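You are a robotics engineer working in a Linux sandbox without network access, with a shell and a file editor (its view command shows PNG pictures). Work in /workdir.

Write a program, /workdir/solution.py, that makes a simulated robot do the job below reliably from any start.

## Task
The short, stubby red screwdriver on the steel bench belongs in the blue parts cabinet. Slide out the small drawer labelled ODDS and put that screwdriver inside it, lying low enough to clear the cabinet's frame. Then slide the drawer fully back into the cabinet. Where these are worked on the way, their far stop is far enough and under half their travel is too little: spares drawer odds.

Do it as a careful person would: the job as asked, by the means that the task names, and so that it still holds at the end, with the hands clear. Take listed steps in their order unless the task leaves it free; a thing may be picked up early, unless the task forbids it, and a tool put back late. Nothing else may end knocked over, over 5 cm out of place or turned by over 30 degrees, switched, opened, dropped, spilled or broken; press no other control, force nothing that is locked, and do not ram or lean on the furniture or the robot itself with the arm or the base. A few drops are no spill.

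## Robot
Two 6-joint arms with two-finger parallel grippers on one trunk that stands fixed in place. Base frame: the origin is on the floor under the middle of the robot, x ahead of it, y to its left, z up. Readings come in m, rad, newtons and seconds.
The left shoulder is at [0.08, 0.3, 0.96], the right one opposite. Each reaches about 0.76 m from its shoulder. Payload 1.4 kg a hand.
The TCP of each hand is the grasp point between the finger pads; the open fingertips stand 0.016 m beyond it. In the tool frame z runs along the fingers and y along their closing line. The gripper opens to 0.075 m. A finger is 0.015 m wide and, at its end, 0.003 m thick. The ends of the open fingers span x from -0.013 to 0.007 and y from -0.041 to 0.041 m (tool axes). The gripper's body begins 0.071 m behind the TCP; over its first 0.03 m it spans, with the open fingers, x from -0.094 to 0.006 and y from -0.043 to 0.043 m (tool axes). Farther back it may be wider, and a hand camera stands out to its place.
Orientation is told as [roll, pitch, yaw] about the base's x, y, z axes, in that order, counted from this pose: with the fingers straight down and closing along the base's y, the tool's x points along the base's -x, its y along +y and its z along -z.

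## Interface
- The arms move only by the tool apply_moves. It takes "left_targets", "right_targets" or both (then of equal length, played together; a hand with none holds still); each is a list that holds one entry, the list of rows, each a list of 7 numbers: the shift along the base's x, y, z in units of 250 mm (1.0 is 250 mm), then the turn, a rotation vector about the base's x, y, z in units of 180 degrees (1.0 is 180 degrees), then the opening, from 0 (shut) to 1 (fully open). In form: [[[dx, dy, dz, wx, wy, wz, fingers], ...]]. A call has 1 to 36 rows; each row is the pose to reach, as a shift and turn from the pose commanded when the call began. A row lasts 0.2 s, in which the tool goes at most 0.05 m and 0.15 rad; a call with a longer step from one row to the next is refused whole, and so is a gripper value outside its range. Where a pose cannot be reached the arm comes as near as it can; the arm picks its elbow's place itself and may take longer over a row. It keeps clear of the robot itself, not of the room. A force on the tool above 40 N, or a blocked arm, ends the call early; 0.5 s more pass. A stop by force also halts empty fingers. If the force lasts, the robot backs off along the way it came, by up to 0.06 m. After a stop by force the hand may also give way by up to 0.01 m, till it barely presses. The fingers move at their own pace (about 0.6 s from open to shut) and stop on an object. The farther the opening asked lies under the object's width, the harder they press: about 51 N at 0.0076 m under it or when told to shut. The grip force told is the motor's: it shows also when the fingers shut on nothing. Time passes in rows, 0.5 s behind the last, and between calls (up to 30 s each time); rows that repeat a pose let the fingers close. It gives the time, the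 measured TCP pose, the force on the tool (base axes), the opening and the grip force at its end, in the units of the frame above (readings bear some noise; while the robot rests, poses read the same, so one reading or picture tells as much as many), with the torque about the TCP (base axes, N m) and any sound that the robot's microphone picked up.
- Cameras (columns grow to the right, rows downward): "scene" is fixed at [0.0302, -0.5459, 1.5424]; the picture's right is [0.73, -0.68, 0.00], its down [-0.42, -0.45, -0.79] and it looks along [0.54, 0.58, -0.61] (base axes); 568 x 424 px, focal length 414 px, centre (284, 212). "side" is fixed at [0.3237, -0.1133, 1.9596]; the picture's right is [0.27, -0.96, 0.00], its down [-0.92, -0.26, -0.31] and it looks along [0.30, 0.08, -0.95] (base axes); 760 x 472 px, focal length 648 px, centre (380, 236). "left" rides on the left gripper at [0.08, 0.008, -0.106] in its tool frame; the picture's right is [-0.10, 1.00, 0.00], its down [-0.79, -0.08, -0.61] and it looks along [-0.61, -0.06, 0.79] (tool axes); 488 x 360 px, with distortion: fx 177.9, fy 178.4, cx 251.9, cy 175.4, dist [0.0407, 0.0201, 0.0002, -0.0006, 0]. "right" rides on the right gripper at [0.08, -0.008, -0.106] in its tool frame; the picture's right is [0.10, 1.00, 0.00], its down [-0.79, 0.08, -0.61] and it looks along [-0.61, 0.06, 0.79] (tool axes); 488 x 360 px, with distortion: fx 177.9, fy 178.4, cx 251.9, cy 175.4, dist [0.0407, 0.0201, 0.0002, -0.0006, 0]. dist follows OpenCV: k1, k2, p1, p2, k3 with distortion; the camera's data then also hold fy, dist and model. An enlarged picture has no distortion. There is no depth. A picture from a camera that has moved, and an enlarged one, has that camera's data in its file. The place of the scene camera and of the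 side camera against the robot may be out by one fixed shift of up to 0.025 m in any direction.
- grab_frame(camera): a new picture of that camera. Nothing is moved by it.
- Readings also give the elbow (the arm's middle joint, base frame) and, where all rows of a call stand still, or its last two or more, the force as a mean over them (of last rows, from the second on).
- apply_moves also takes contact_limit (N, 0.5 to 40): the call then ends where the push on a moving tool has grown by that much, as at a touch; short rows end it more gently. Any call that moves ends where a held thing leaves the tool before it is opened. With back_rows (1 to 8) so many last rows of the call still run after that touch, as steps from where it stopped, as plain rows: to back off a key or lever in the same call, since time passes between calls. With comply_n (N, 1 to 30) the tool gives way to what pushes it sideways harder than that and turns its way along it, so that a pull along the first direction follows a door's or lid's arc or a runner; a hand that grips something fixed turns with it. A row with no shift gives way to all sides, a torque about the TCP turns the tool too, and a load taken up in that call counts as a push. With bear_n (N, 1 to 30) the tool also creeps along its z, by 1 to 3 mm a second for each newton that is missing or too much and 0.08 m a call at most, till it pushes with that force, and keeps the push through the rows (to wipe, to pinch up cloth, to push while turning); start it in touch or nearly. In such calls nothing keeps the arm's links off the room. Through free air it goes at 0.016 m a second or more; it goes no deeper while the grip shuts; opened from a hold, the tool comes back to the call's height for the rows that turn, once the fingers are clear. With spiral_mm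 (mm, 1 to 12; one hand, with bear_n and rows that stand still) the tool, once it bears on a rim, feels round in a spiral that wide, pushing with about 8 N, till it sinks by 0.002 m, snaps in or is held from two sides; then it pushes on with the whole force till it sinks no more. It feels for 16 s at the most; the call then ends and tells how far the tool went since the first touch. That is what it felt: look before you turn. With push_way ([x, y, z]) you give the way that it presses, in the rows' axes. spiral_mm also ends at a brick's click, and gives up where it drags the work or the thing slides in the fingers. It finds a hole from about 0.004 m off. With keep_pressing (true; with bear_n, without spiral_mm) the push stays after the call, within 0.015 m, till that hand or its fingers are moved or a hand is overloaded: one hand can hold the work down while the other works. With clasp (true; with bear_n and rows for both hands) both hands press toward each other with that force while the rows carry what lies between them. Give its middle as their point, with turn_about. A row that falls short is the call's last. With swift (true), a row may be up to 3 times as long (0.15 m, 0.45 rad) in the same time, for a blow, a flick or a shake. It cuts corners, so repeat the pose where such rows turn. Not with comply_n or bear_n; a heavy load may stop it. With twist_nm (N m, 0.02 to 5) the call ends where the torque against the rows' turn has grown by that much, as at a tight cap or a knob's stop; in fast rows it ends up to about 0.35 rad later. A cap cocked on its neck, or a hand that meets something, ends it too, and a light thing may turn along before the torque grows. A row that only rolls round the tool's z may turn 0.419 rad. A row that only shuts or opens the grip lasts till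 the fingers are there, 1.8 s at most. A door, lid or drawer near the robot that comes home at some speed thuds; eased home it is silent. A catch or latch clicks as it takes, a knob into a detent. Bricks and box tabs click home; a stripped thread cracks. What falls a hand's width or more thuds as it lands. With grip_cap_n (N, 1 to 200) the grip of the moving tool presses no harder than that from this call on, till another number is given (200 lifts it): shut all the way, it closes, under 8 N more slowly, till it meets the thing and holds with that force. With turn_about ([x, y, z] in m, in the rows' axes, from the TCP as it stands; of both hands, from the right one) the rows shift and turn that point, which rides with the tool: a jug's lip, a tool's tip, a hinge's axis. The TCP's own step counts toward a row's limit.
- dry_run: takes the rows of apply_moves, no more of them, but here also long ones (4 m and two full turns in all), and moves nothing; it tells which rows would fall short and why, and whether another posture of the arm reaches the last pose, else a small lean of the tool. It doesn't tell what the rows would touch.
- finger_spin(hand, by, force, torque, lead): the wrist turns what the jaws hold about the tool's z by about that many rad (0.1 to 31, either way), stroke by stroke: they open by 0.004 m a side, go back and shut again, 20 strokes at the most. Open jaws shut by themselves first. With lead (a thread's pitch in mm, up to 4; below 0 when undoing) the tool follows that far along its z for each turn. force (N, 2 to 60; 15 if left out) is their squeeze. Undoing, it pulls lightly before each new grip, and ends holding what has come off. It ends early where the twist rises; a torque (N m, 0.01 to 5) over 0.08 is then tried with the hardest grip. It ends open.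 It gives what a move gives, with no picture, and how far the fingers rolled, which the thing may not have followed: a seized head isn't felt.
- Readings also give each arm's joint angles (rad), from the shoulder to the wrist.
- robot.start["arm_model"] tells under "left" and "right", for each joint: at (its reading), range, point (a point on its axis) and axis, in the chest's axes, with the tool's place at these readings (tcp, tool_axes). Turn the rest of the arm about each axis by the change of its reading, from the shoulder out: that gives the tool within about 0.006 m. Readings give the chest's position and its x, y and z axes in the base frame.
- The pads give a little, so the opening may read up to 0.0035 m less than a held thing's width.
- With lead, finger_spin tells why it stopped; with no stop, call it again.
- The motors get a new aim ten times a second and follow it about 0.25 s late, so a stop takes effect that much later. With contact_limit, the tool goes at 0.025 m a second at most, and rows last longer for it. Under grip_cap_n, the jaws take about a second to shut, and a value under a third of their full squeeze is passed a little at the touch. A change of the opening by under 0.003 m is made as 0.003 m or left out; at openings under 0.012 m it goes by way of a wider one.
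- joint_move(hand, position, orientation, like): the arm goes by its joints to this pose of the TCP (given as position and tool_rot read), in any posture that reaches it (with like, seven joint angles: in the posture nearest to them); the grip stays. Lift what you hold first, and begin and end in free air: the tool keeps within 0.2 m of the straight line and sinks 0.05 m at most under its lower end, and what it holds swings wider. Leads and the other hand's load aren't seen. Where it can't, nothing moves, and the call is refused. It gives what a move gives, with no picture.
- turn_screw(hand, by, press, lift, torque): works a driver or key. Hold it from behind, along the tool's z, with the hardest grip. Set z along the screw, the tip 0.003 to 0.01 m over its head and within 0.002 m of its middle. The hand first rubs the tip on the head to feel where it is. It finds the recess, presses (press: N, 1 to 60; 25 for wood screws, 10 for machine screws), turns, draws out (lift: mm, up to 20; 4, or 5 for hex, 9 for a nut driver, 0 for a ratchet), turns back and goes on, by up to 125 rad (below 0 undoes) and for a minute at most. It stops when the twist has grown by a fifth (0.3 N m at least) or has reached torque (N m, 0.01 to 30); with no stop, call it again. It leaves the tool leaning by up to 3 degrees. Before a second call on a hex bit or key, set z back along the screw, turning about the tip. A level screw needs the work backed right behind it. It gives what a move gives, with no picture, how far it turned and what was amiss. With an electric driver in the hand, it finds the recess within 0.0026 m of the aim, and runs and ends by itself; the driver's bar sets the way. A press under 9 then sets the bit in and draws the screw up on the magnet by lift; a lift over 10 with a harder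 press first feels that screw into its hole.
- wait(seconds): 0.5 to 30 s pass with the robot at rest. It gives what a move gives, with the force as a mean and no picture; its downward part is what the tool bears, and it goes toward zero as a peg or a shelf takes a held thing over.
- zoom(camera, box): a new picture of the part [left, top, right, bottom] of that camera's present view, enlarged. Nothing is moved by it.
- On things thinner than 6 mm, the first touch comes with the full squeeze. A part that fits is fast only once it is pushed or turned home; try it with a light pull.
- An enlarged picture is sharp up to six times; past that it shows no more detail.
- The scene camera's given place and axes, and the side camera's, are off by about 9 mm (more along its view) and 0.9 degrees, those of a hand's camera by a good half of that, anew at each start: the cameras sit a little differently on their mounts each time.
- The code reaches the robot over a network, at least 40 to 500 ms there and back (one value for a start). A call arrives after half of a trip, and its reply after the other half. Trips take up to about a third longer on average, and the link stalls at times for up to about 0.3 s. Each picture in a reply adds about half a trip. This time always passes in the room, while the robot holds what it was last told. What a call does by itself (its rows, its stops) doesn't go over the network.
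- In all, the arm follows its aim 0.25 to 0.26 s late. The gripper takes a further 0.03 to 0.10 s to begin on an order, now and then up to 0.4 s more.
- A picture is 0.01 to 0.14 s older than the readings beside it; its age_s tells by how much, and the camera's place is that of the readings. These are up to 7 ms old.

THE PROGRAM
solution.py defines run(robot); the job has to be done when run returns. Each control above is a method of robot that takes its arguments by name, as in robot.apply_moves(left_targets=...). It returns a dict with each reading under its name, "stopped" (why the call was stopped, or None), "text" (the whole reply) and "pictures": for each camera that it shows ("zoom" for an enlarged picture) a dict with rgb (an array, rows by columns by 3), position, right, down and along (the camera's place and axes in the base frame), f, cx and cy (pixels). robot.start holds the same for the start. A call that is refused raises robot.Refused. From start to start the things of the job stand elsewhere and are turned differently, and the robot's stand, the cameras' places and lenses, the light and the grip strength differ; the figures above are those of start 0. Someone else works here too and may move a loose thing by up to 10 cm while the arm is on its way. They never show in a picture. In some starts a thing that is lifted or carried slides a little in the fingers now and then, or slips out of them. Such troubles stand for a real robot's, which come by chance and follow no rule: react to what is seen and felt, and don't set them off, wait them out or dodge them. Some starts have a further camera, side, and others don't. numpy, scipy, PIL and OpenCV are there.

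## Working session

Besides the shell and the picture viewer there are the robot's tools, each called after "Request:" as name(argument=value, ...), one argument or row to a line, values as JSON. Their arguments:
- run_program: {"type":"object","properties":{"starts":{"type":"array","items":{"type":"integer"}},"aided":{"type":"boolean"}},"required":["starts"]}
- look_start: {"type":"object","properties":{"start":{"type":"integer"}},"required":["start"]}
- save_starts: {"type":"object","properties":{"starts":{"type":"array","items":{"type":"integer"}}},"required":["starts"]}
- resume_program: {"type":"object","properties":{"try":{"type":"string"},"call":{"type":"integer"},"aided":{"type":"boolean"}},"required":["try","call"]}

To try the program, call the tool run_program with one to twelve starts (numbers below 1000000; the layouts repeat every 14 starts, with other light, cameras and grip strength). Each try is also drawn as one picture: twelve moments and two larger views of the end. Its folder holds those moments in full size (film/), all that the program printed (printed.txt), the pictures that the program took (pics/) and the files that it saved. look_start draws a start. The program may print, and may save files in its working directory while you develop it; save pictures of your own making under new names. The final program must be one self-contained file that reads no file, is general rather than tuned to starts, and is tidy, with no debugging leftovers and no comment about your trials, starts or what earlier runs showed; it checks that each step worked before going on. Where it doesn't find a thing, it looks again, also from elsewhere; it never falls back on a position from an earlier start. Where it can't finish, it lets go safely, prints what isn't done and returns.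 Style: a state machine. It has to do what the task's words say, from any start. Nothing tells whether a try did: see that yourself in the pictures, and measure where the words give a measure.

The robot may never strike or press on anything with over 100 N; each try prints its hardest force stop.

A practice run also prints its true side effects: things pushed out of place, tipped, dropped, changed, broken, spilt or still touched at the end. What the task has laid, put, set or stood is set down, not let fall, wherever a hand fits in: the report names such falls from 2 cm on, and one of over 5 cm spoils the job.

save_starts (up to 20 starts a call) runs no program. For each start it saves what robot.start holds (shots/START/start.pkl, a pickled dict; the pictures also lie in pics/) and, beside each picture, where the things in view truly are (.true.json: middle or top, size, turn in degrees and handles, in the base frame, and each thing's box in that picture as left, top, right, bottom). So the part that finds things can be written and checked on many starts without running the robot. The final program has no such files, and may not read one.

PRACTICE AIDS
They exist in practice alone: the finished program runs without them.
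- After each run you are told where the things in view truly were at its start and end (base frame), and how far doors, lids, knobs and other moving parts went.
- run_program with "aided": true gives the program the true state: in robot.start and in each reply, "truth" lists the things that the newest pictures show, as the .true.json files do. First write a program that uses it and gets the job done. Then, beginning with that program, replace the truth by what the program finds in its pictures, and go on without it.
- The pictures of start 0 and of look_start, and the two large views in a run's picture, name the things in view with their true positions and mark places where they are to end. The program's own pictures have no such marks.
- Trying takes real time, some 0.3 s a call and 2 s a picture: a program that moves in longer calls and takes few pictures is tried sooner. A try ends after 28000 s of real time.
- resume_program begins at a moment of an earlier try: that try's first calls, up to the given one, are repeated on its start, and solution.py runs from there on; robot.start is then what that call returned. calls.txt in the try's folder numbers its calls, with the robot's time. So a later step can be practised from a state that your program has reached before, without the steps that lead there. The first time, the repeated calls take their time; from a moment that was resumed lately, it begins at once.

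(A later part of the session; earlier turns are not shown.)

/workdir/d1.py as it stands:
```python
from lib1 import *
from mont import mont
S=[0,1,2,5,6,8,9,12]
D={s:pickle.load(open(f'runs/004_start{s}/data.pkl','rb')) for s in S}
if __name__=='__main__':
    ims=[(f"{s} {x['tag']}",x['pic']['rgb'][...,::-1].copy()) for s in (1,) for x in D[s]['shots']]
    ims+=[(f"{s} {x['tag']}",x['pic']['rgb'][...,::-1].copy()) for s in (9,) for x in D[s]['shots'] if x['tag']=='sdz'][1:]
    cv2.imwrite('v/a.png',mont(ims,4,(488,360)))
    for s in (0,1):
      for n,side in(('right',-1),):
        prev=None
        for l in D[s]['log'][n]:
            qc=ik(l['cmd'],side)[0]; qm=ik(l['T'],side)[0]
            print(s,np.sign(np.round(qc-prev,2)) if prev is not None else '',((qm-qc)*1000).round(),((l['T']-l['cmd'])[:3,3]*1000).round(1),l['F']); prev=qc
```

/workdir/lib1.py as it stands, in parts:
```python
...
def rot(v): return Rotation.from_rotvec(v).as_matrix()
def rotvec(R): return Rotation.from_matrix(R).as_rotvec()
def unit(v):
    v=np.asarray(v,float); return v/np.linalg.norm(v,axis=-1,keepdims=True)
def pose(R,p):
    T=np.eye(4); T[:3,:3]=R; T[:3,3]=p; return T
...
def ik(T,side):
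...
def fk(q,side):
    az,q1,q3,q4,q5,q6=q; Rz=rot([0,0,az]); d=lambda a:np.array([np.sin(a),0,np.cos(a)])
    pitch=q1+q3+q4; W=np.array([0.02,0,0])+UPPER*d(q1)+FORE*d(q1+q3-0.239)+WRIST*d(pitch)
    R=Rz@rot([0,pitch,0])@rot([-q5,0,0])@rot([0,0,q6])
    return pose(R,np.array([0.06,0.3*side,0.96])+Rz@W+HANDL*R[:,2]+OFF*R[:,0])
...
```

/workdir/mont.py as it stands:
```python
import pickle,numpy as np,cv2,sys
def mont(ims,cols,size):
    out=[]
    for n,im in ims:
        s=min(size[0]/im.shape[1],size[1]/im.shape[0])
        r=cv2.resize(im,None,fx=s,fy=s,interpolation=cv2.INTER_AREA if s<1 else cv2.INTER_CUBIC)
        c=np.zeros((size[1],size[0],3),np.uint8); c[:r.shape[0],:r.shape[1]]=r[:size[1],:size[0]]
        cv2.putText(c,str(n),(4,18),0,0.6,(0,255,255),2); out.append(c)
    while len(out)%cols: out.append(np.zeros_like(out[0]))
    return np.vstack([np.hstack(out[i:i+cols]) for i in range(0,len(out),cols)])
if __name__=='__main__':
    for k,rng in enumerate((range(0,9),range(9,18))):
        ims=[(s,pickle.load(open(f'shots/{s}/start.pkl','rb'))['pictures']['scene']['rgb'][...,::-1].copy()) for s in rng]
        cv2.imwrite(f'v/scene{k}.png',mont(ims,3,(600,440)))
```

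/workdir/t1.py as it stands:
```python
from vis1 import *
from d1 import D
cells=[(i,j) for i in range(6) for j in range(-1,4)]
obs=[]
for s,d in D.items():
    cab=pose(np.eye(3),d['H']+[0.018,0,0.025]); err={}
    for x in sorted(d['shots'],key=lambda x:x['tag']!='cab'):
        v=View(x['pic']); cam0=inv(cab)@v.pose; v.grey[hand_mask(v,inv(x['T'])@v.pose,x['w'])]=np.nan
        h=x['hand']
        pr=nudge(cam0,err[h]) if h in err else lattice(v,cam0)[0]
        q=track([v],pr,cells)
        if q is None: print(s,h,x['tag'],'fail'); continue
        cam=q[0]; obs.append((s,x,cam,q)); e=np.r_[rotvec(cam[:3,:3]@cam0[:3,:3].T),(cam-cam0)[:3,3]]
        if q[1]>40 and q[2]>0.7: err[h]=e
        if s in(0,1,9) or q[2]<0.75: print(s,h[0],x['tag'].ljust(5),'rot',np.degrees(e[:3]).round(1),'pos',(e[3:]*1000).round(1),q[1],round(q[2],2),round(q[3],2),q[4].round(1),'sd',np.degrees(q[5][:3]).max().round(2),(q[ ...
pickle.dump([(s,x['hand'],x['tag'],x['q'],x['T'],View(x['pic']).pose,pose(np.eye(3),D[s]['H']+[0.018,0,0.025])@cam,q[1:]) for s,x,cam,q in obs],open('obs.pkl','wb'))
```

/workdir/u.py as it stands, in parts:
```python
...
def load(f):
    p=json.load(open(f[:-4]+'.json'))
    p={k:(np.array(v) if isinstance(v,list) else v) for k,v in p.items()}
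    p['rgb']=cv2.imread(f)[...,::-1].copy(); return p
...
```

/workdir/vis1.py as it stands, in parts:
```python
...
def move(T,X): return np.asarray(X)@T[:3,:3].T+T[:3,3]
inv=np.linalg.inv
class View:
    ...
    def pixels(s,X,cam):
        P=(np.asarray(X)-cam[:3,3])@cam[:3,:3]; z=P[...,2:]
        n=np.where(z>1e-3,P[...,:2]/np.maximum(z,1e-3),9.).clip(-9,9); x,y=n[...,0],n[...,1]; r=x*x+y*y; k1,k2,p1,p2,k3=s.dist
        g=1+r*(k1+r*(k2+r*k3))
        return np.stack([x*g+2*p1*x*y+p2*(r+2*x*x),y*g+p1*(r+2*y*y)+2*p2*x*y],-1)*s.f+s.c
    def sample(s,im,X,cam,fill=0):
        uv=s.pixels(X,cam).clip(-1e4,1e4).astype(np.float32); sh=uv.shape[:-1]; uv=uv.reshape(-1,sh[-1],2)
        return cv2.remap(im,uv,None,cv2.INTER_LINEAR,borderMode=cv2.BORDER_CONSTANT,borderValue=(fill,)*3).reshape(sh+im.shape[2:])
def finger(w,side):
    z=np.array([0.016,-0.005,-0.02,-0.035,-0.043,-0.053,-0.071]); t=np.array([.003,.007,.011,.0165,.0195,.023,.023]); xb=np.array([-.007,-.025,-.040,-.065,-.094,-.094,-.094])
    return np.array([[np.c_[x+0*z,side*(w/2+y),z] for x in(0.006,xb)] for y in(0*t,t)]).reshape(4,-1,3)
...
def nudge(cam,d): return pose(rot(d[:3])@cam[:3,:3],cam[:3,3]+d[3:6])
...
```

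```bash
cd /workdir; sed -i 's/uv=uv.reshape(-1,sh\[-1\],2)/uv=uv.reshape(sh[0],-1,2)/' vis1.py; time python3 t1.py
```

```text
0 l cab   rot [-1.3 -3.5 -2.1] pos [-11.5   2.5   1.9] 304 0.77 0.44 [0.5 0.7] sd 0.09 0.7
0 r cab   rot [ 1.9 -2.   1.2] pos [ 1.7 -2.2 -1.8] 370 0.76 0.46 [0.  0.3] sd 0.05 0.4
0 l bench rot [-2.2 -4.  -1.9] pos [-13.    2.7  -3.3] 69 0.81 0.32 [0.6 0.3] sd 0.29 2.5
0 l cabz  rot [-1.3 -3.6 -2.1] pos [-11.2   2.4   0.3] 308 0.95 0.15 [0.1 0.1] sd 0.08 0.7
0 l tips  rot [-1.4 -3.2 -2.2] pos [-9.2  3.4  4. ] 132 0.98 0.15 [0.1 0.1] sd 0.22 1.8
0 r bench rot [ 2.2 -2.   0.3] pos [-2.5 -0.3 -3.6] 199 0.69 0.52 [0.2 0.3] sd 0.07 0.7
0 r cabz  rot [ 1.9 -2.2  1.3] pos [ 1.4 -4.  -3.8] 186 0.98 0.21 [-0.  0.] sd 0.13 1.0
0 r tips  rot [ 1.9 -1.9  1.4] pos [ 2.5 -4.8 -1. ] 115 0.99 0.06 [0. 0.] sd 0.25 2.0
0 l sd    rot [-1.6 -4.3 -2.3] pos [-4.3  8.1 -2.2] 152 0.87 0.31 [0.4 0.6] sd 0.17 1.2
0 l sdz   rot [-1.6 -3.8 -2.4] pos [-2.1  7.4  0.4] 52 1.0 0.05 [0.2 0. ] sd 0.44 2.9
0 l sd    rot [-1.5 -3.4 -2.4] pos [-3.5  8.8  2.9] 90 0.89 0.21 [0.6 0.4] sd 0.25 1.5
0 l sdz   rot [-1.6 -3.5 -2.5] pos [-1.4  8.8  2. ] 28 1.0 0.04 [0. 0.] sd 1.0 6.0
0 r tab   rot [ 0.2 -2.4  0.5] pos [-1.7 -3.2  5.1] 116 0.99 0.12 [0.1 0. ] sd 0.14 0.7
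0 r tab   rot [ 0.1 -2.3  0.5] pos [-2.  -1.5  4.8] 91 0.97 0.1 [0.1 0. ] sd 0.15 0.5
0 r tabz  rot [ 0.1 -2.3  0.3] pos [-1.7 -0.8  5. ] 59 1.0 0.02 [-0. -0.] sd 0.27 0.8
1 l cab   rot [ 2.8  4.8 -1.6] pos [ 2.4  9.  -1.3] 294 0.85 0.28 [0.2 0.5] sd 0.05 0.4
1 r cab   rot [-2.5  0.   0.9] pos [ 2.7 -5.6 -5.2] 258 0.86 0.36 [0.2 0.4] sd 0.06 0.6
1 l bench rot [ 1.8  4.7 -1.6] pos [5.1 7.9 6. ] 130 0.82 0.29 [0.4 0.5] sd 0.13 1.4
1 l cabz  rot [ 2.9  4.4 -1.5] pos [ 1.2  8.6 -5.1] 158 0.99 0.16 [0.1 0. ] sd 0.15 1.2
1 l tips  rot [ 2.8  4.5 -2. ] pos [ 3.2 11.8 -4.2] 124 0.98 0.11 [0.1 0.1] sd 0.17 1.3
1 r bench rot [-2.2 -0.1  1.6] pos [ 1.1 -4.3 -1.8] 169 0.84 0.32 [0.4 0.6] sd 0.06 1.0
1 r cabz  rot [-2.5  0.1  1. ] pos [ 2.  -7.1 -5.1] 60 1.0 0.08 [ 0. -0.] sd 0.32 2.5
1 r tips  rot [-2.5  0.1  1. ] pos [ 2.  -7.3 -4.7] 19 1.0 0.01 [-0.  0.] sd 0.66 5.4
1 l sd    rot [ 2.5  5.  -2.2] pos [ 4.7 13.6  4. ] 68 0.91 0.19 [-0.   0.3] sd 0.3 1.9
1 left sdz fail
1 l sd    rot [ 2.5  5.1 -2.3] pos [ 5.  13.8  3.5] 31 1.0 0.17 [0.  0.2] sd 0.71 3.9
1 left sdz fail
1 l tab   rot [ 4.6  3.8 -0.2] pos [ 16.9   0.9 -22.9] 109 0.99 0.15 [-0.   0.2] sd 0.08 0.4
1 l tab   rot [ 4.   4.3 -0.3] pos [ 14.7  -1.9 -22.1] 54 0.98 0.09 [-0.   0.1] sd 0.14 0.5
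1 l tabz  rot [ 4.1  4.3 -0.3] pos [ 15.1  -2.1 -22.5] 18 1.0 0.0 [-0.  0.] sd 1.08 3.0
2 right tips fail
2 left sdz fail
5 l cab   rot [ 0.8 -0.1 -1.8] pos [ 0.2  7.2 -4.9] 272 0.74 0.4 [0.2 0.4] sd 0.12 1.0
5 r cab   rot [ 0.  -1.8 -1.1] pos [-3.1 -6.2  7.9] 374 0.71 0.47 [0.4 0.5] sd 0.04 0.4
5 l bench rot [-0.6 -0.4 -2.9] pos [-2.1 17.6 -7.3] 63 0.62 0.49 [0.3 0.4] sd 0.49 5.0
5 r bench rot [-0.6 -2.  -0.8] pos [-1.3 -7.2  7.6] 169 0.71 0.4 [0.3 0.4] sd 0.07 0.7
5 r sd    rot [ 0.  -2.2 -0.8] pos [ 2.9 -8.   4.2] 160 0.71 0.37 [0.1 0.4] sd 0.16 1.5
5 r sd    rot [-0.2 -1.6 -0.9] pos [ 2.9 -5.1  8.3] 123 0.72 0.33 [-0.1  0.3] sd 0.23 1.9
5 right sdz fail
6 l cab   rot [-1.8 -0.5  0.6] pos [-9.4 -8.2 -6.2] 262 0.72 0.43 [0.6 0.6] sd 0.15 1.3
6 r cab   rot [ 3.7  0.8 -1. ] pos [-4.  -0.1  0.6] 356 0.68 0.58 [0.1 0.4] sd 0.04 0.4
6 l bench rot [-1.7 -0.6  0.6] pos [-11.2  -1.2  -3.3] 50 0.7 0.48 [1.1 0.8] sd 0.58 6.3
6 left sdz fail
8 l cab   rot [ 1.3 -1.1 -1.8] pos [-2.9  7.3  5.5] 299 0.72 0.51 [0.3 0.5] sd 0.12 1.1
8 l bench rot [ 1.1 -1.4 -1.8] pos [ 0.  -0.5  2.9] 63 0.75 0.28 [0.5 0.5] sd 0.44 4.0
8 r bench rot [-1.9  2.9  2.7] pos [ -8.8 -10.7  12.2] 116 0.7 0.41 [-0.   0.4] sd 0.11 1.2
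8 left sdz fail
9 l cab   rot [ 2.2 -0.1 -0.2] pos [ 6.   0.8 -6.3] 302 0.84 0.38 [0.6 0.8] sd 0.06 0.5
9 r cab   rot [-0.6 -1.1 -0.2] pos [-2.3  4.3 -1.8] 265 0.8 0.37 [0.5 0.6] sd 0.05 0.6
9 l bench rot [ 2.  -0.3 -0.7] pos [ 6.2 -1.9 -8.6] 104 0.84 0.31 [0.6 0.6] sd 0.13 1.3
9 l cabz  rot [ 2.3 -0.4 -0.2] pos [ 5.5  0.7 -9. ] 189 0.98 0.15 [0.1 0.2] sd 0.14 1.0
9 l tips  rot [ 2.2 -0.3 -0.7] pos [ 6.3  4.2 -8.1] 104 1.0 0.11 [0.1 0.1] sd 0.34 2.5
9 r bench rot [-0.6 -1.6  0.1] pos [-3.5  3.9 -3.8] 172 0.78 0.32 [0.7 0.7] sd 0.07 1.1
9 r cabz  rot [-0.5 -1.3  0. ] pos [-2.8  1.9 -4. ] 64 1.0 0.12 [ 0.1 -0.1] sd 0.34 2.7
9 right tips fail
9 l sd    rot [ 2.1 -0.7 -0.9] pos [ 5.4  1.7 -7.4] 87 0.93 0.21 [0.2 0.6] sd 0.24 1.7
9 l sdz   rot [ 2.1 -0.7 -0.9] pos [ 5.6  1.  -7.6] 18 1.0 0.06 [-0.   0.1] sd 0.93 6.5
9 l sd    rot [ 2.2 -0.6 -1. ] pos [ 6.1  1.7 -7.7] 41 0.9 0.13 [-0.1  0.4] sd 0.45 2.8
9 left sdz fail
9 l tab   rot [2.  0.5 1.4] pos [12.  -3.7 -4.4] 123 0.95 0.23 [0.1 0.4] sd 0.09 0.5
9 l tab   rot [2.  0.6 1.1] pos [11.  -5.6 -5.4] 66 0.97 0.15 [0.2 0.2] sd 0.12 0.5
9 l tabz  rot [2.1 0.5 1. ] pos [11.1 -4.9 -6. ] 35 0.97 0.05 [-0.2 -0. ] sd 0.51 1.6
12 r cab   rot [ 0.7  0.5 -1.3] pos [-7.1 -0.6  1.7] 318 0.68 0.57 [0.5 0.6] sd 0.05 0.5
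12 l bench rot [-0.7 -3.  -0.7] pos [-6.8 -0.6  0.9] 54 0.72 0.37 [0.9 0.4] sd 0.52 4.8
real	0m19.334s
user	0m16.880s
sys	0m2.937s
```

```bash
cd /workdir
cat > t3.py <<'E'
from vis1 import *
obs=pickle.load(open('obs.pkl','rb'))
import itertools
for s in sorted({o[0] for o in obs}):
  for h,side in(('left',1),('right',-1)):
    O=[o for o in obs if o[0]==s and o[1]==h and o[7][0]>50]
    if not any(o[2]=='tab' for o in O): continue
    cal=[o for o in O if o[2] in('cab','cabz')]; te=[o for o in O if o[2] in('tab','bench')]
    def predj(x,o): 
        return fk(ik(o[4],side)[0]+x[:6],side)@inv(o[4])@o[5]@pose(rot(x[6:9]),x[9:12])
    def predw(x,o,piv):
        T=o[4]; W=move(T,piv); return pose(rot(x[:3]),W+x[3:6]-rot(x[:3])@W)@o[5]
    def e(P,o): return np.r_[rotvec(o[6][:3,:3]@P[:3,:3].T),(o[6]-P)[:3,3]]
    sig=np.r_[[.004]*3,[.002]*3]; pri=np.r_[[.015]*3,[.035]*3,[.006]*3,[.003]*3]
    def fit(L): return least_squares(lambda x:np.r_[np.concatenate([e(predj(x,o),o)/sig for o in L]),x/pri],np.zeros(12)).x
    x=fit(cal); xa=fit(O); print(s,h,'dq',np.degrees(xa[:6]).round(1),'he',np.degrees(xa[6:9]).round(1),(xa[9:]*1000).round(1),'rms',np.abs([e(predj(xa,o),o) for o in O]).mean(0)*np.r_[[57]*3,[1000]*3])
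    o=[o for o in O if o[2]=='tab'][0]
    out=[e(predj(x,o),o)]
    for piv in ([-.045,0,-.1656],[-.045,0,-.24]):
        y=least_squares(lambda x:np.concatenate([e(predw(x,o,piv),o)/sig for o in cal]),np.zeros(6)).x; out.append(e(predw(y,o,piv),o))
    print('    ',*[(v*np.r_[[57]*3,[1000]*3]).round(1) for v in out])
E
python3 t3.py
cat > t4.py <<'E'
from vis1 import *
from d1 import D
from mont import mont
obs=pickle.load(open('obs.pkl','rb'))
ims=[]; acc=[]
for s,d in D.items():
    cab=pose(np.eye(3),d['H']+[0.018,0,0.025])
    for x in d['shots']:
        if x['tag']=='tips':
            v=View(x['pic']); ct=inv(x['T'])@v.pose
            y,z=np.meshgrid(np.arange(-60,60,.25)/1000,np.arange(24,-30,-.25)/1000)
            im=v.sample(v.rgb,np.stack([0*y+.005,y,z],-1),ct); im=(np.clip((im/200)**.5,0,1)*255).astype('u1')[...,::-1].copy()
            for sd in(1,-1):
                F=finger(x['w'],sd)
                for k in (0,2): cv2.polylines(im,[np.int32(np.c_[(F[k,:,1]+.06)*4000,(.024-F[k,:,2])*4000])],False,(0,255,0))
            ims.append((f"{s}{x['hand'][0]}",im))
            if s==0: print(x['hand'],ct,x['w'])
cv2.imwrite('v/a.png',mont(ims,4,(480,216)))
E
python3 t4.py
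```

```text
0 right dq [-0.5 -1.   0.8 -1.9  1.6 -0.3] he [-0.7  0.2  0.2] [-2.3 -3.4  0.4] rms [0.0724 0.0856 0.1566 0.8172 1.431  0.7748]
     [ 0.2  0.4 -0.5  1.8 -6.2  0.7] [-1.7 -0.3 -0.7  4.4  2.3  0.2] [-1.7 -0.3 -0.7  6.2  3.6 -0.4]
1 left dq [ 0.5  2.  -2.8  5.7 -0.7  1.9] he [ 0.  -0.3 -0.2] [ 1.1 -2.3  7. ] rms [0.0976 0.2603 0.191  2.0698 2.5441 3.4287]
     [ 0.1  0.1  0.5 14.4 -9.   4.1] [ 1.8 -0.8  1.2  9.3  0.7 -5.1] [ 1.8 -0.8  1.2  5.5  3.6 -3.4]
2 left dq [ 0.1 -0.2  0.6 -1.8  0.7 -1.6] he [-0.4  0.7  0.4] [ 2.9 -5.2 -6.1] rms [0.0934 0.2124 0.1957 0.6716 1.6193 1.3324]
     [ 0.4  0.7 -1.  -0.9 -0.8 -4.6] [ -1.2   1.6  -1.5   2.5 -10.3   5.1] [ -1.2   1.6  -1.5   4.4 -11.9   4.5]
5 right dq [ 0.5 -0.6  0.5 -1.  -1.3  0.2] he [-0.4 -0.4 -0. ] [-9.   4.4 -3.5] rms [0.1639 0.1544 0.1386 0.8359 1.4226 1.3851]
     [  0.6   0.9   0.2  -9.3   1.7 -13.8] [  0.8   1.1  -0.3  -1.5   7.3 -13.6] [  0.8   1.1  -0.3   0.2   7.7 -14.2]
6 right dq [-0.8 -0.8  0.5  0.7  2.4  2.9] he [-0.4 -0.   0.2] [-3.5  0.3 -0.2] rms [0.0605 0.0468 0.1116 0.7851 1.3673 1.2934]
     [ 0.2  0.3 -0.4 -1.6 -2.7  1. ] [-0.9 -0.6  2.  -3.1  5.  -0.7] [-0.9 -0.6  2.  -3.7  8.5 -0.4]
8 right dq [-0.1  0.5 -0.7  2.7  0.8 -3.3] he [ 0.3 -0.3 -0.3] [-1.9 -2.  -6.8] rms [0.1101 0.0638 0.1749 1.1448 1.7473 2.1033]
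     [-0.4 -0.   0.8  0.1  5.  -0.7] [-1.   0.  -1.2  8.   8.4 -2.3] [-1.   0.  -1.2  5.8  4.8 -1.3]
9 left dq [-0.   0.9 -0.8  0.3  1.1  1.6] he [-0.2  0.1  0.2] [-2.5 -6.2  3.2] rms [0.0635 0.0949 0.2313 0.8138 1.516  0.8748]
     [ 0.3  0.3  0.2  9.6 -3.9  5.4] [-0.2  0.8  1.6  7.3  0.8  8.1] [-0.2  0.8  1.6  7.5  2.7  8. ]
12 right dq [ 0.1 -0.4  0.1  1.1  0.   1.6] he [-0.4 -0.4 -0.2] [-2.5  0.1 -3.4] rms [0.066  0.1104 0.1908 0.7106 1.1954 1.9201]
     [ 0.1  0.8 -0.  -3.3  2.  -1.8] [ 0.7  1.   0.8 -0.6  8.3  0.5] [ 0.7  1.   0.8 -0.8  9.3  0.6]
left [[-0.0973 -0.7875 -0.6085  0.0796]
 [ 0.9953 -0.0769 -0.0596  0.0082]
 [ 0.0001 -0.6114  0.7913 -0.1066]
 [ 0.      0.      0.      1.    ]] 0.0751
right [[ 0.0981 -0.7875 -0.6084  0.0808]
 [ 0.9952  0.0776  0.06   -0.0075]
 [-0.0001 -0.6114  0.7913 -0.1058]
 [ 0.      0.      0.      1.    ]] 0.0751
```

View /workdir/v/a.png

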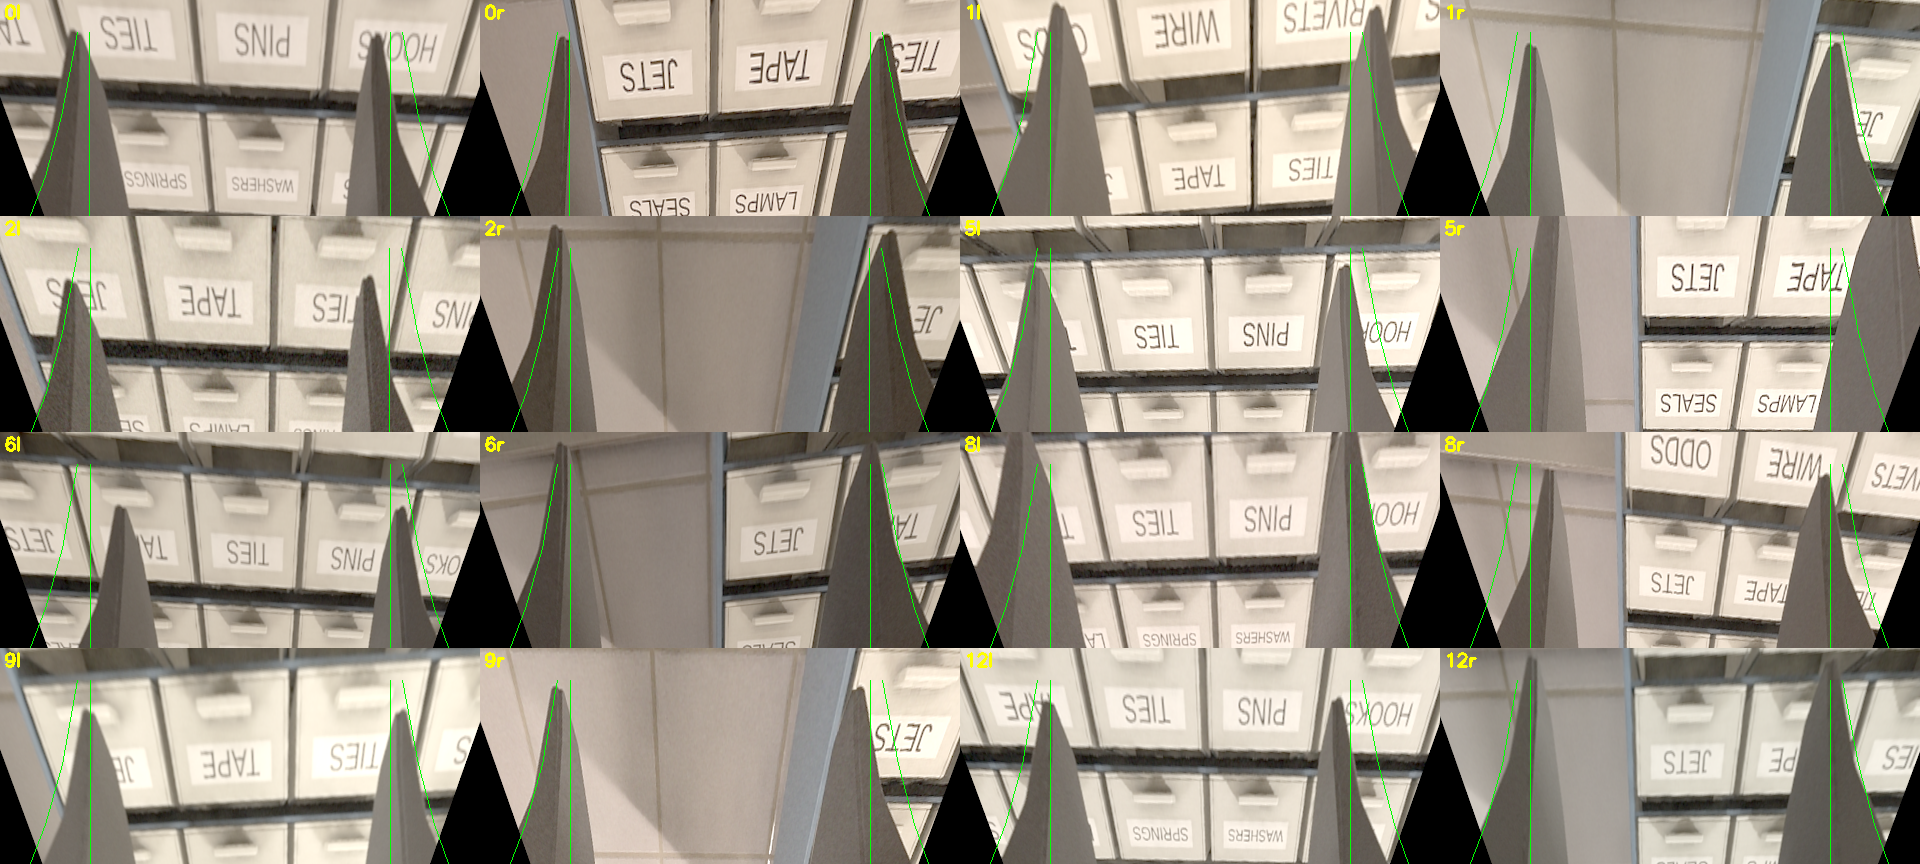

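```bash
cd /workdir
cat > t5.py <<'E'
from vis1 import *
from d1 import D
from mont import mont
OZ=np.array([0.014,0.010,0.005,0,-0.005,-0.010,-0.015,-0.02,-0.025,-0.03]); 
IZ=np.array([0.016,0.012,0.008,0.004,0,-0.005,-0.010,-0.015,-0.02])
sh0=np.r_[np.interp(OZ,[-.053,-.02,-.005,.016],[.023,.011,.007,.003]),np.interp(IZ,[-.025,.016],[-.045,-.007]),0.0]
def curves(sh,w):
    out=[]
    for s in(1,-1):
        out.append((np.c_[0*OZ+.006,s*(w/2+sh[:10]),OZ],s))
        out.append((np.c_[sh[10:19],0*IZ+s*(w/2),IZ],-s))
        out.append((np.array([[.006,s*(w/2+.0015-.001*s),.016+sh[19]],[.006,s*(w/2+.0015+.001*s),.016+sh[19]]]),0))
    return out
def samples(v,cam,sh,w):
    U=[];N=[]
    for P,s in curves(sh,w):
        u=v.pixels(P,cam); t=np.gradient(u,axis=0); n=unit(t[:,::-1]*[1,-1])
        n=n*np.sign(n[:,:1])*s if s else -n*np.sign(n[:,1:])
        U.append(u);N.append(n)
    return np.vstack(U),np.vstack(N)
def at(im,u): return ndimage.map_coordinates(im,[u[...,1],u[...,0]],order=1,cval=np.nan)
data=[];ims=[]
for s,d in D.items():
  for h in('left','right'):
    L=[x for x in d['shots'] if x['hand']==h and x['tag'] in('tips','cabz','tabz')]
    x=[x for x in L if x['tag']=='tips'][0]; v=View(x['pic']); ct=inv(x['T'])@v.pose; lg=np.log(cv2.GaussianBlur(v.grey,(0,0),1.5)+8)
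    U,N=samples(v,ct,sh0,x['w']); P=np.vstack([c[0] for c in curves(sh0,x['w'])])
    a=np.arange(-15,15.1,1)/1000; G=np.stack(np.meshgrid(a,a,a),-1).reshape(-1,3)
    u=v.pixels(P[None]-G[:,None],ct); sc=np.nan_to_num(np.clip(at(lg,u+4*N)-at(lg,u-4*N),-.5,.7)).mean(1)
    g=G[sc.argmax()]; data.append(dict(L=L,g=np.r_[0,0,0,g],n=f'{s}{h[0]}',sc=sc.max()))
sh=sh0.copy()
for it,span in enumerate((8,6,4,3)):
    M=[]
    for k,d in enumerate(data):
        for x in d['L']:
            v=View(x['pic']); ct=inv(x['T'])@v.pose; U,N=samples(v,nudge(ct,d['g']),sh,x['w'])
            off=np.arange(-span-3,span+3.01,.25); pr=at(v.grey,U[:,None]+N[:,None]*off[:,None]); gr=ndimage.gaussian_filter1d(pr,3,axis=1,order=1)[:,12:-12]
            ok=np.isfinite(pr).all(1); gr[~ok]=0; j=gr.argmax(1); ok&=(gr.max(1)>1.5)&(j>0)&(j<gr.shape[1]-1)
            M.append((k,v,ct,x['w'],U+N*off[12:-12][j][:,None],N,ok))
    def f(x):
        sh=x[:20]; g=x[20:].reshape(-1,6); r=[]
        for k,v,ct,w,Q,N,ok in M:
            P=np.vstack([c[0] for c in curves(sh,w)]); r.append(((v.pixels(P,nudge(ct,g[k]))-Q)*N).sum(1)[ok]/0.4)
        return np.r_[np.concatenate(r),np.repeat((g[:,:3]/0.005).ravel()/2,4),(g[:,3:]/0.02).ravel(),(sh-sh0)/0.005,sh[19]/0.0003]
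    r=least_squares(f,np.r_[sh,np.concatenate([d['g'] for d in data])],loss='soft_l1',x_scale=0.001,max_nfev=8); sh=r.x[:20]
    for k,d in enumerate(data): d['g']=r.x[20+6*k:26+6*k]
    print(it,np.median(abs(r.fun))*0.4,(sh*1000).round(1))
for d in data:
    print(d['n'],round(d['sc'],2),np.degrees(d['g'][:3]).round(1),(d['g'][3:]*1000).round(1))
    x=[x for x in d['L'] if x['tag']=='tips'][0]; v=View(x['pic']); ct=inv(x['T'])@v.pose; U,N=samples(v,nudge(ct,d['g']),sh,x['w']); im=x['pic']['rgb'][...,::-1].copy()
    for u in U: cv2.circle(im,tuple(np.int32(u.round())),1,(0,255,0),-1)
    ims.append((d['n'],im[40:300]))
print(np.mean([d['g'] for d in data],0),np.std([d['g'] for d in data],0))
cv2.imwrite('v/a.png',mont(ims[:8],4,(488,260)))
pickle.dump({d['n']:d['g'] for d in data},open('he.pkl','wb'))
E
time python3 t5.py
```

```text
0 0.5425753939760914 [  3.    3.7   4.6   5.4   6.3   7.8   9.7  12.5  13.8  15.8  -8.5 -12.3 -15.9 -19.6 -22.3 -25.7 -29.3 -34.1 -39.1   0.7]
1 0.3381692904946285 [  3.    3.7   4.6   5.5   6.4   7.7   9.7  11.8  13.9  15.9  -9.3 -13.1 -16.7 -19.8 -22.3 -25.6 -28.6 -31.7 -35.4   1.4]
2 0.2474301686122515 [  2.8   3.5   4.3   5.2   6.    7.1   9.   11.1  13.2  15.1  -8.1 -11.9 -15.7 -19.  -21.6 -24.9 -28.  -31.2 -34.3   0.2]
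3 0.23463135645619265 [  2.7   3.4   4.3   5.2   6.    7.1   9.   11.1  13.1  15.2  -8.2 -11.9 -15.6 -18.9 -21.5 -24.8 -27.9 -31.3 -34.4   0.1]
0l 0.49 [ 0.2  0.1 -0.1] [ 2.3  4.4 -1.7]
0r 0.43 [-0.2 -0.4  0.3] [-1.1 -0.7  7.1]
1l 0.46 [ 0.4  0.4 -0. ] [-2.4 -3.2 -2.3]
1r 0.54 [-0.1  0.1 -0. ] [ 1.4 -1.1  2.4]
2l 0.42 [-0.6 -0.2  0.3] [3.4 5.  5.2]
2r 0.52 [ 0.3  0.3 -0.3] [-5.7  0.1  5.5]
5l 0.44 [ 0.3 -0.1  0.2] [3.1 5.2 2.1]
5r 0.46 [ 0.3 -0.1 -0.2] [-6.9 -8.8 -3.1]
6l 0.44 [ 0.2  0.7 -0.1] [ 6.5 -4.4 -0.2]
6r 0.43 [-0.1  0.3  0.4] [ 0.   1.5 -3.9]
8l 0.46 [-1.1 -0.5 -1.6] [-2.5 -0.9 -3.2]
8r 0.53 [1.1 0.8 1. ] [  7.8   1.9 -11.8]
9l 0.42 [0.1 0.3 0.1] [-1.3 -0.7 10.4]
9r 0.51 [ 0.1 -0.1  0. ] [2.7 3.3 0.2]
12l 0.48 [-0.3  0.  -0. ] [ 5.5  1.8 -1.8]
12r 0.47 [ 1.  -0.1  1.2] [ 3.3  3.8 -7.9]
[ 0.0017  0.0019  0.0014  0.001   0.0004 -0.0002] [0.0092 0.0062 0.0101 0.004  0.0037 0.0054]
real	0m15.264s
user	0m17.697s
sys	0m0.307s
```

View /workdir/v/a.png

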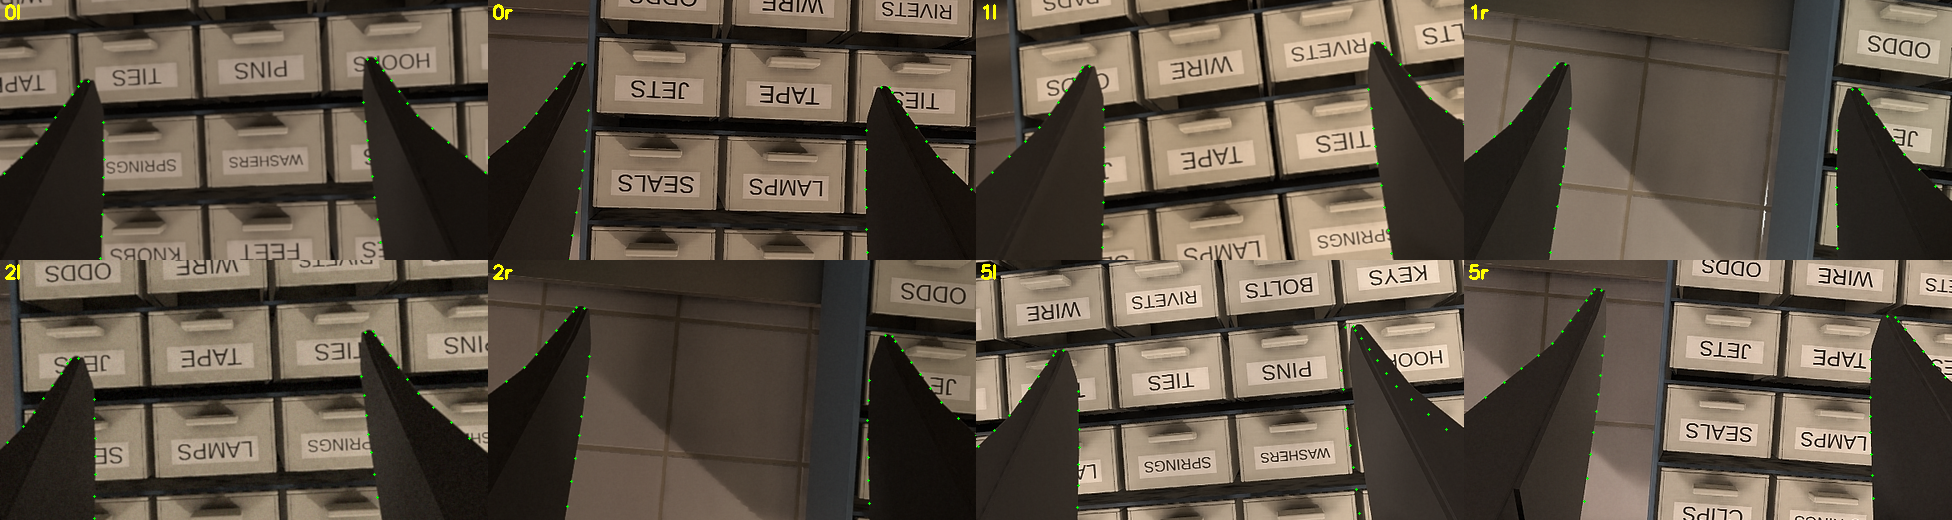

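```bash
cd /workdir && ls && cat lib1.py
```

```text
d1.py
ex1.py
ex2.py
he.pkl
lib0.py
lib1.py
m.py
meas1.py
meas2.py
mont.py
obs.pkl
opt1.py
pics
runs
shots
solution.py
start0
summ.py
t1.py
t2.py
t3.py
t4.py
t5.py
u.py
v
vis1.py
import numpy as np, cv2, time, pickle
from scipy.spatial.transform import Rotation
np.set_printoptions(precision=4,suppress=True,linewidth=170)
DOWN=np.diag([-1.,1.,-1.])
def rot(v): return Rotation.from_rotvec(v).as_matrix()
def rotvec(R): return Rotation.from_matrix(R).as_rotvec()
def unit(v):
    v=np.asarray(v,float); return v/np.linalg.norm(v,axis=-1,keepdims=True)
def pose(R,p):
    T=np.eye(4); T[:3,:3]=R; T[:3,3]=p; return T
def aim(yaw,tilt,roll=0):
    return rot([0,0,np.radians(yaw)])@rot([0,-np.radians(tilt),0])@DOWN@rot([0,0,np.radians(roll)])
UPPER,FORE,WRIST,HANDL,OFF=0.264,0.2523,0.0743,0.1656,0.045
def ik(T,side):
    p,R=T[:3,3],T[:3,:3]; sh=np.array([0.06,0.3*side,0.96])
    W=p-HANDL*R[:,2]-OFF*R[:,0]-sh; az=np.arctan2(W[1],W[0])
    e=np.array([np.cos(az),np.sin(az),0]); n=np.array([-e[1],e[0],0]); z=R[:,2]
    u=unit(z-n*(z@n)); P=W-WRIST*u; r,h=P@e-0.02,P[2]; d=np.hypot(r,h)
    bend=np.arccos(np.clip((d*d-UPPER**2-FORE**2)/(2*UPPER*FORE),-1,1))
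    q1=np.arctan2(r,h)-np.arctan2(FORE*np.sin(bend),UPPER+FORE*np.cos(bend))
    pitch=np.arctan2(u@e,u[2])%(2*np.pi); x0=np.cross(n,u)
    return np.array([az,q1,bend+0.239,pitch-q1-bend-0.239,np.arcsin(z@n),np.arctan2(np.cross(x0,R[:,0])@z,x0@R[:,0])]),UPPER+FORE-d
def fk(q,side):
    az,q1,q3,q4,q5,q6=q; Rz=rot([0,0,az]); d=lambda a:np.array([np.sin(a),0,np.cos(a)])
    pitch=q1+q3+q4; W=np.array([0.02,0,0])+UPPER*d(q1)+FORE*d(q1+q3-0.239)+WRIST*d(pitch)
    R=Rz@rot([0,pitch,0])@rot([-q5,0,0])@rot([0,0,q6])
    return pose(R,np.array([0.06,0.3*side,0.96])+Rz@W+HANDL*R[:,2]+OFF*R[:,0])
class Arm:
    def __init__(s,robot,name):
        s.robot=robot; s.name=name; s.side=1 if name=='left' else -1; s.opening=1.; s.read(robot.start); s.cmd=s.T.copy(); s.log=[]
    def read(s,r):
        s.last=r; s.T=pose(Rotation.from_euler('xyz',r[s.name+'_tool_rot']).as_matrix()@DOWN,r[s.name+'_position'])
        s.force=np.array(r[s.name+'_force']); s.width=r[s.name+'_gripper_width']
    def play(s,Ts,**kw):
        for i in range(0,len(Ts),36):
            ch=Ts[i:i+36]; c=s.cmd
            rows=[[float(x) for x in np.r_[(T[:3,3]-c[:3,3])/0.25,rotvec(T[:3,:3]@c[:3,:3].T)/np.pi,s.opening]] for T in ch]
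            r=s.robot.apply_moves(**{s.name+'_targets':[rows]},**kw); s.read(r); s.cmd=ch[-1]
            s.log.append(dict(cmd=s.cmd,T=s.T,q=r[s.name+'_joint angles'],F=s.force,t=r['t']))
            if r['stopped']: print('STOP',r['stopped']); s.cmd=s.T.copy(); break
        return r
    def steps(s,f,v=0.035,w=0.13):
        Ts=[f(t) for t in np.linspace(0,1,21)]
        m=max(max(np.linalg.norm(a[:3,3]-b[:3,3])/v,np.linalg.norm(rotvec(a[:3,:3].T@b[:3,:3]))/w) for a,b in zip(Ts,Ts[1:]))
        n=max(1,int(np.ceil(m*20*1.05))); return [f(t) for t in np.arange(1,n+1)/n]
    def swing(s,T,**kw):
        a,b=ik(s.cmd,s.side)[0],ik(T,s.side)[0]
        return s.play(s.steps(lambda t:fk(a+(b-a)*t,s.side),**kw))
    def line(s,T,v=0.035,hold=0,**kw):
        c=s.cmd; w=rotvec(T[:3,:3]@c[:3,:3].T)
        Ts=s.steps(lambda t:pose(rot(w*t)@c[:3,:3],c[:3,3]+(T[:3,3]-c[:3,3])*t),v)
        return s.play(Ts+[Ts[-1]]*hold,**kw)
    def shift(s,d,**kw): return s.line(pose(s.cmd[:3,:3],s.cmd[:3,3]+d),**kw)
    def grip(s,o,**kw):
        s.opening=o; return s.play([s.cmd]*2,**kw)
    def rep(s,tag=''):
        print(tag,'t',s.last['t'],s.name,s.T[:3,3],'lag',((s.T[:3,3]-s.cmd[:3,3])*1000).round(1),np.degrees(rotvec(s.T[:3,:3]@s.cmd[:3,:3].T)).round(1),'F',s.force,'w',s.width,s.last[s.name+'_gripper_force'])
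```

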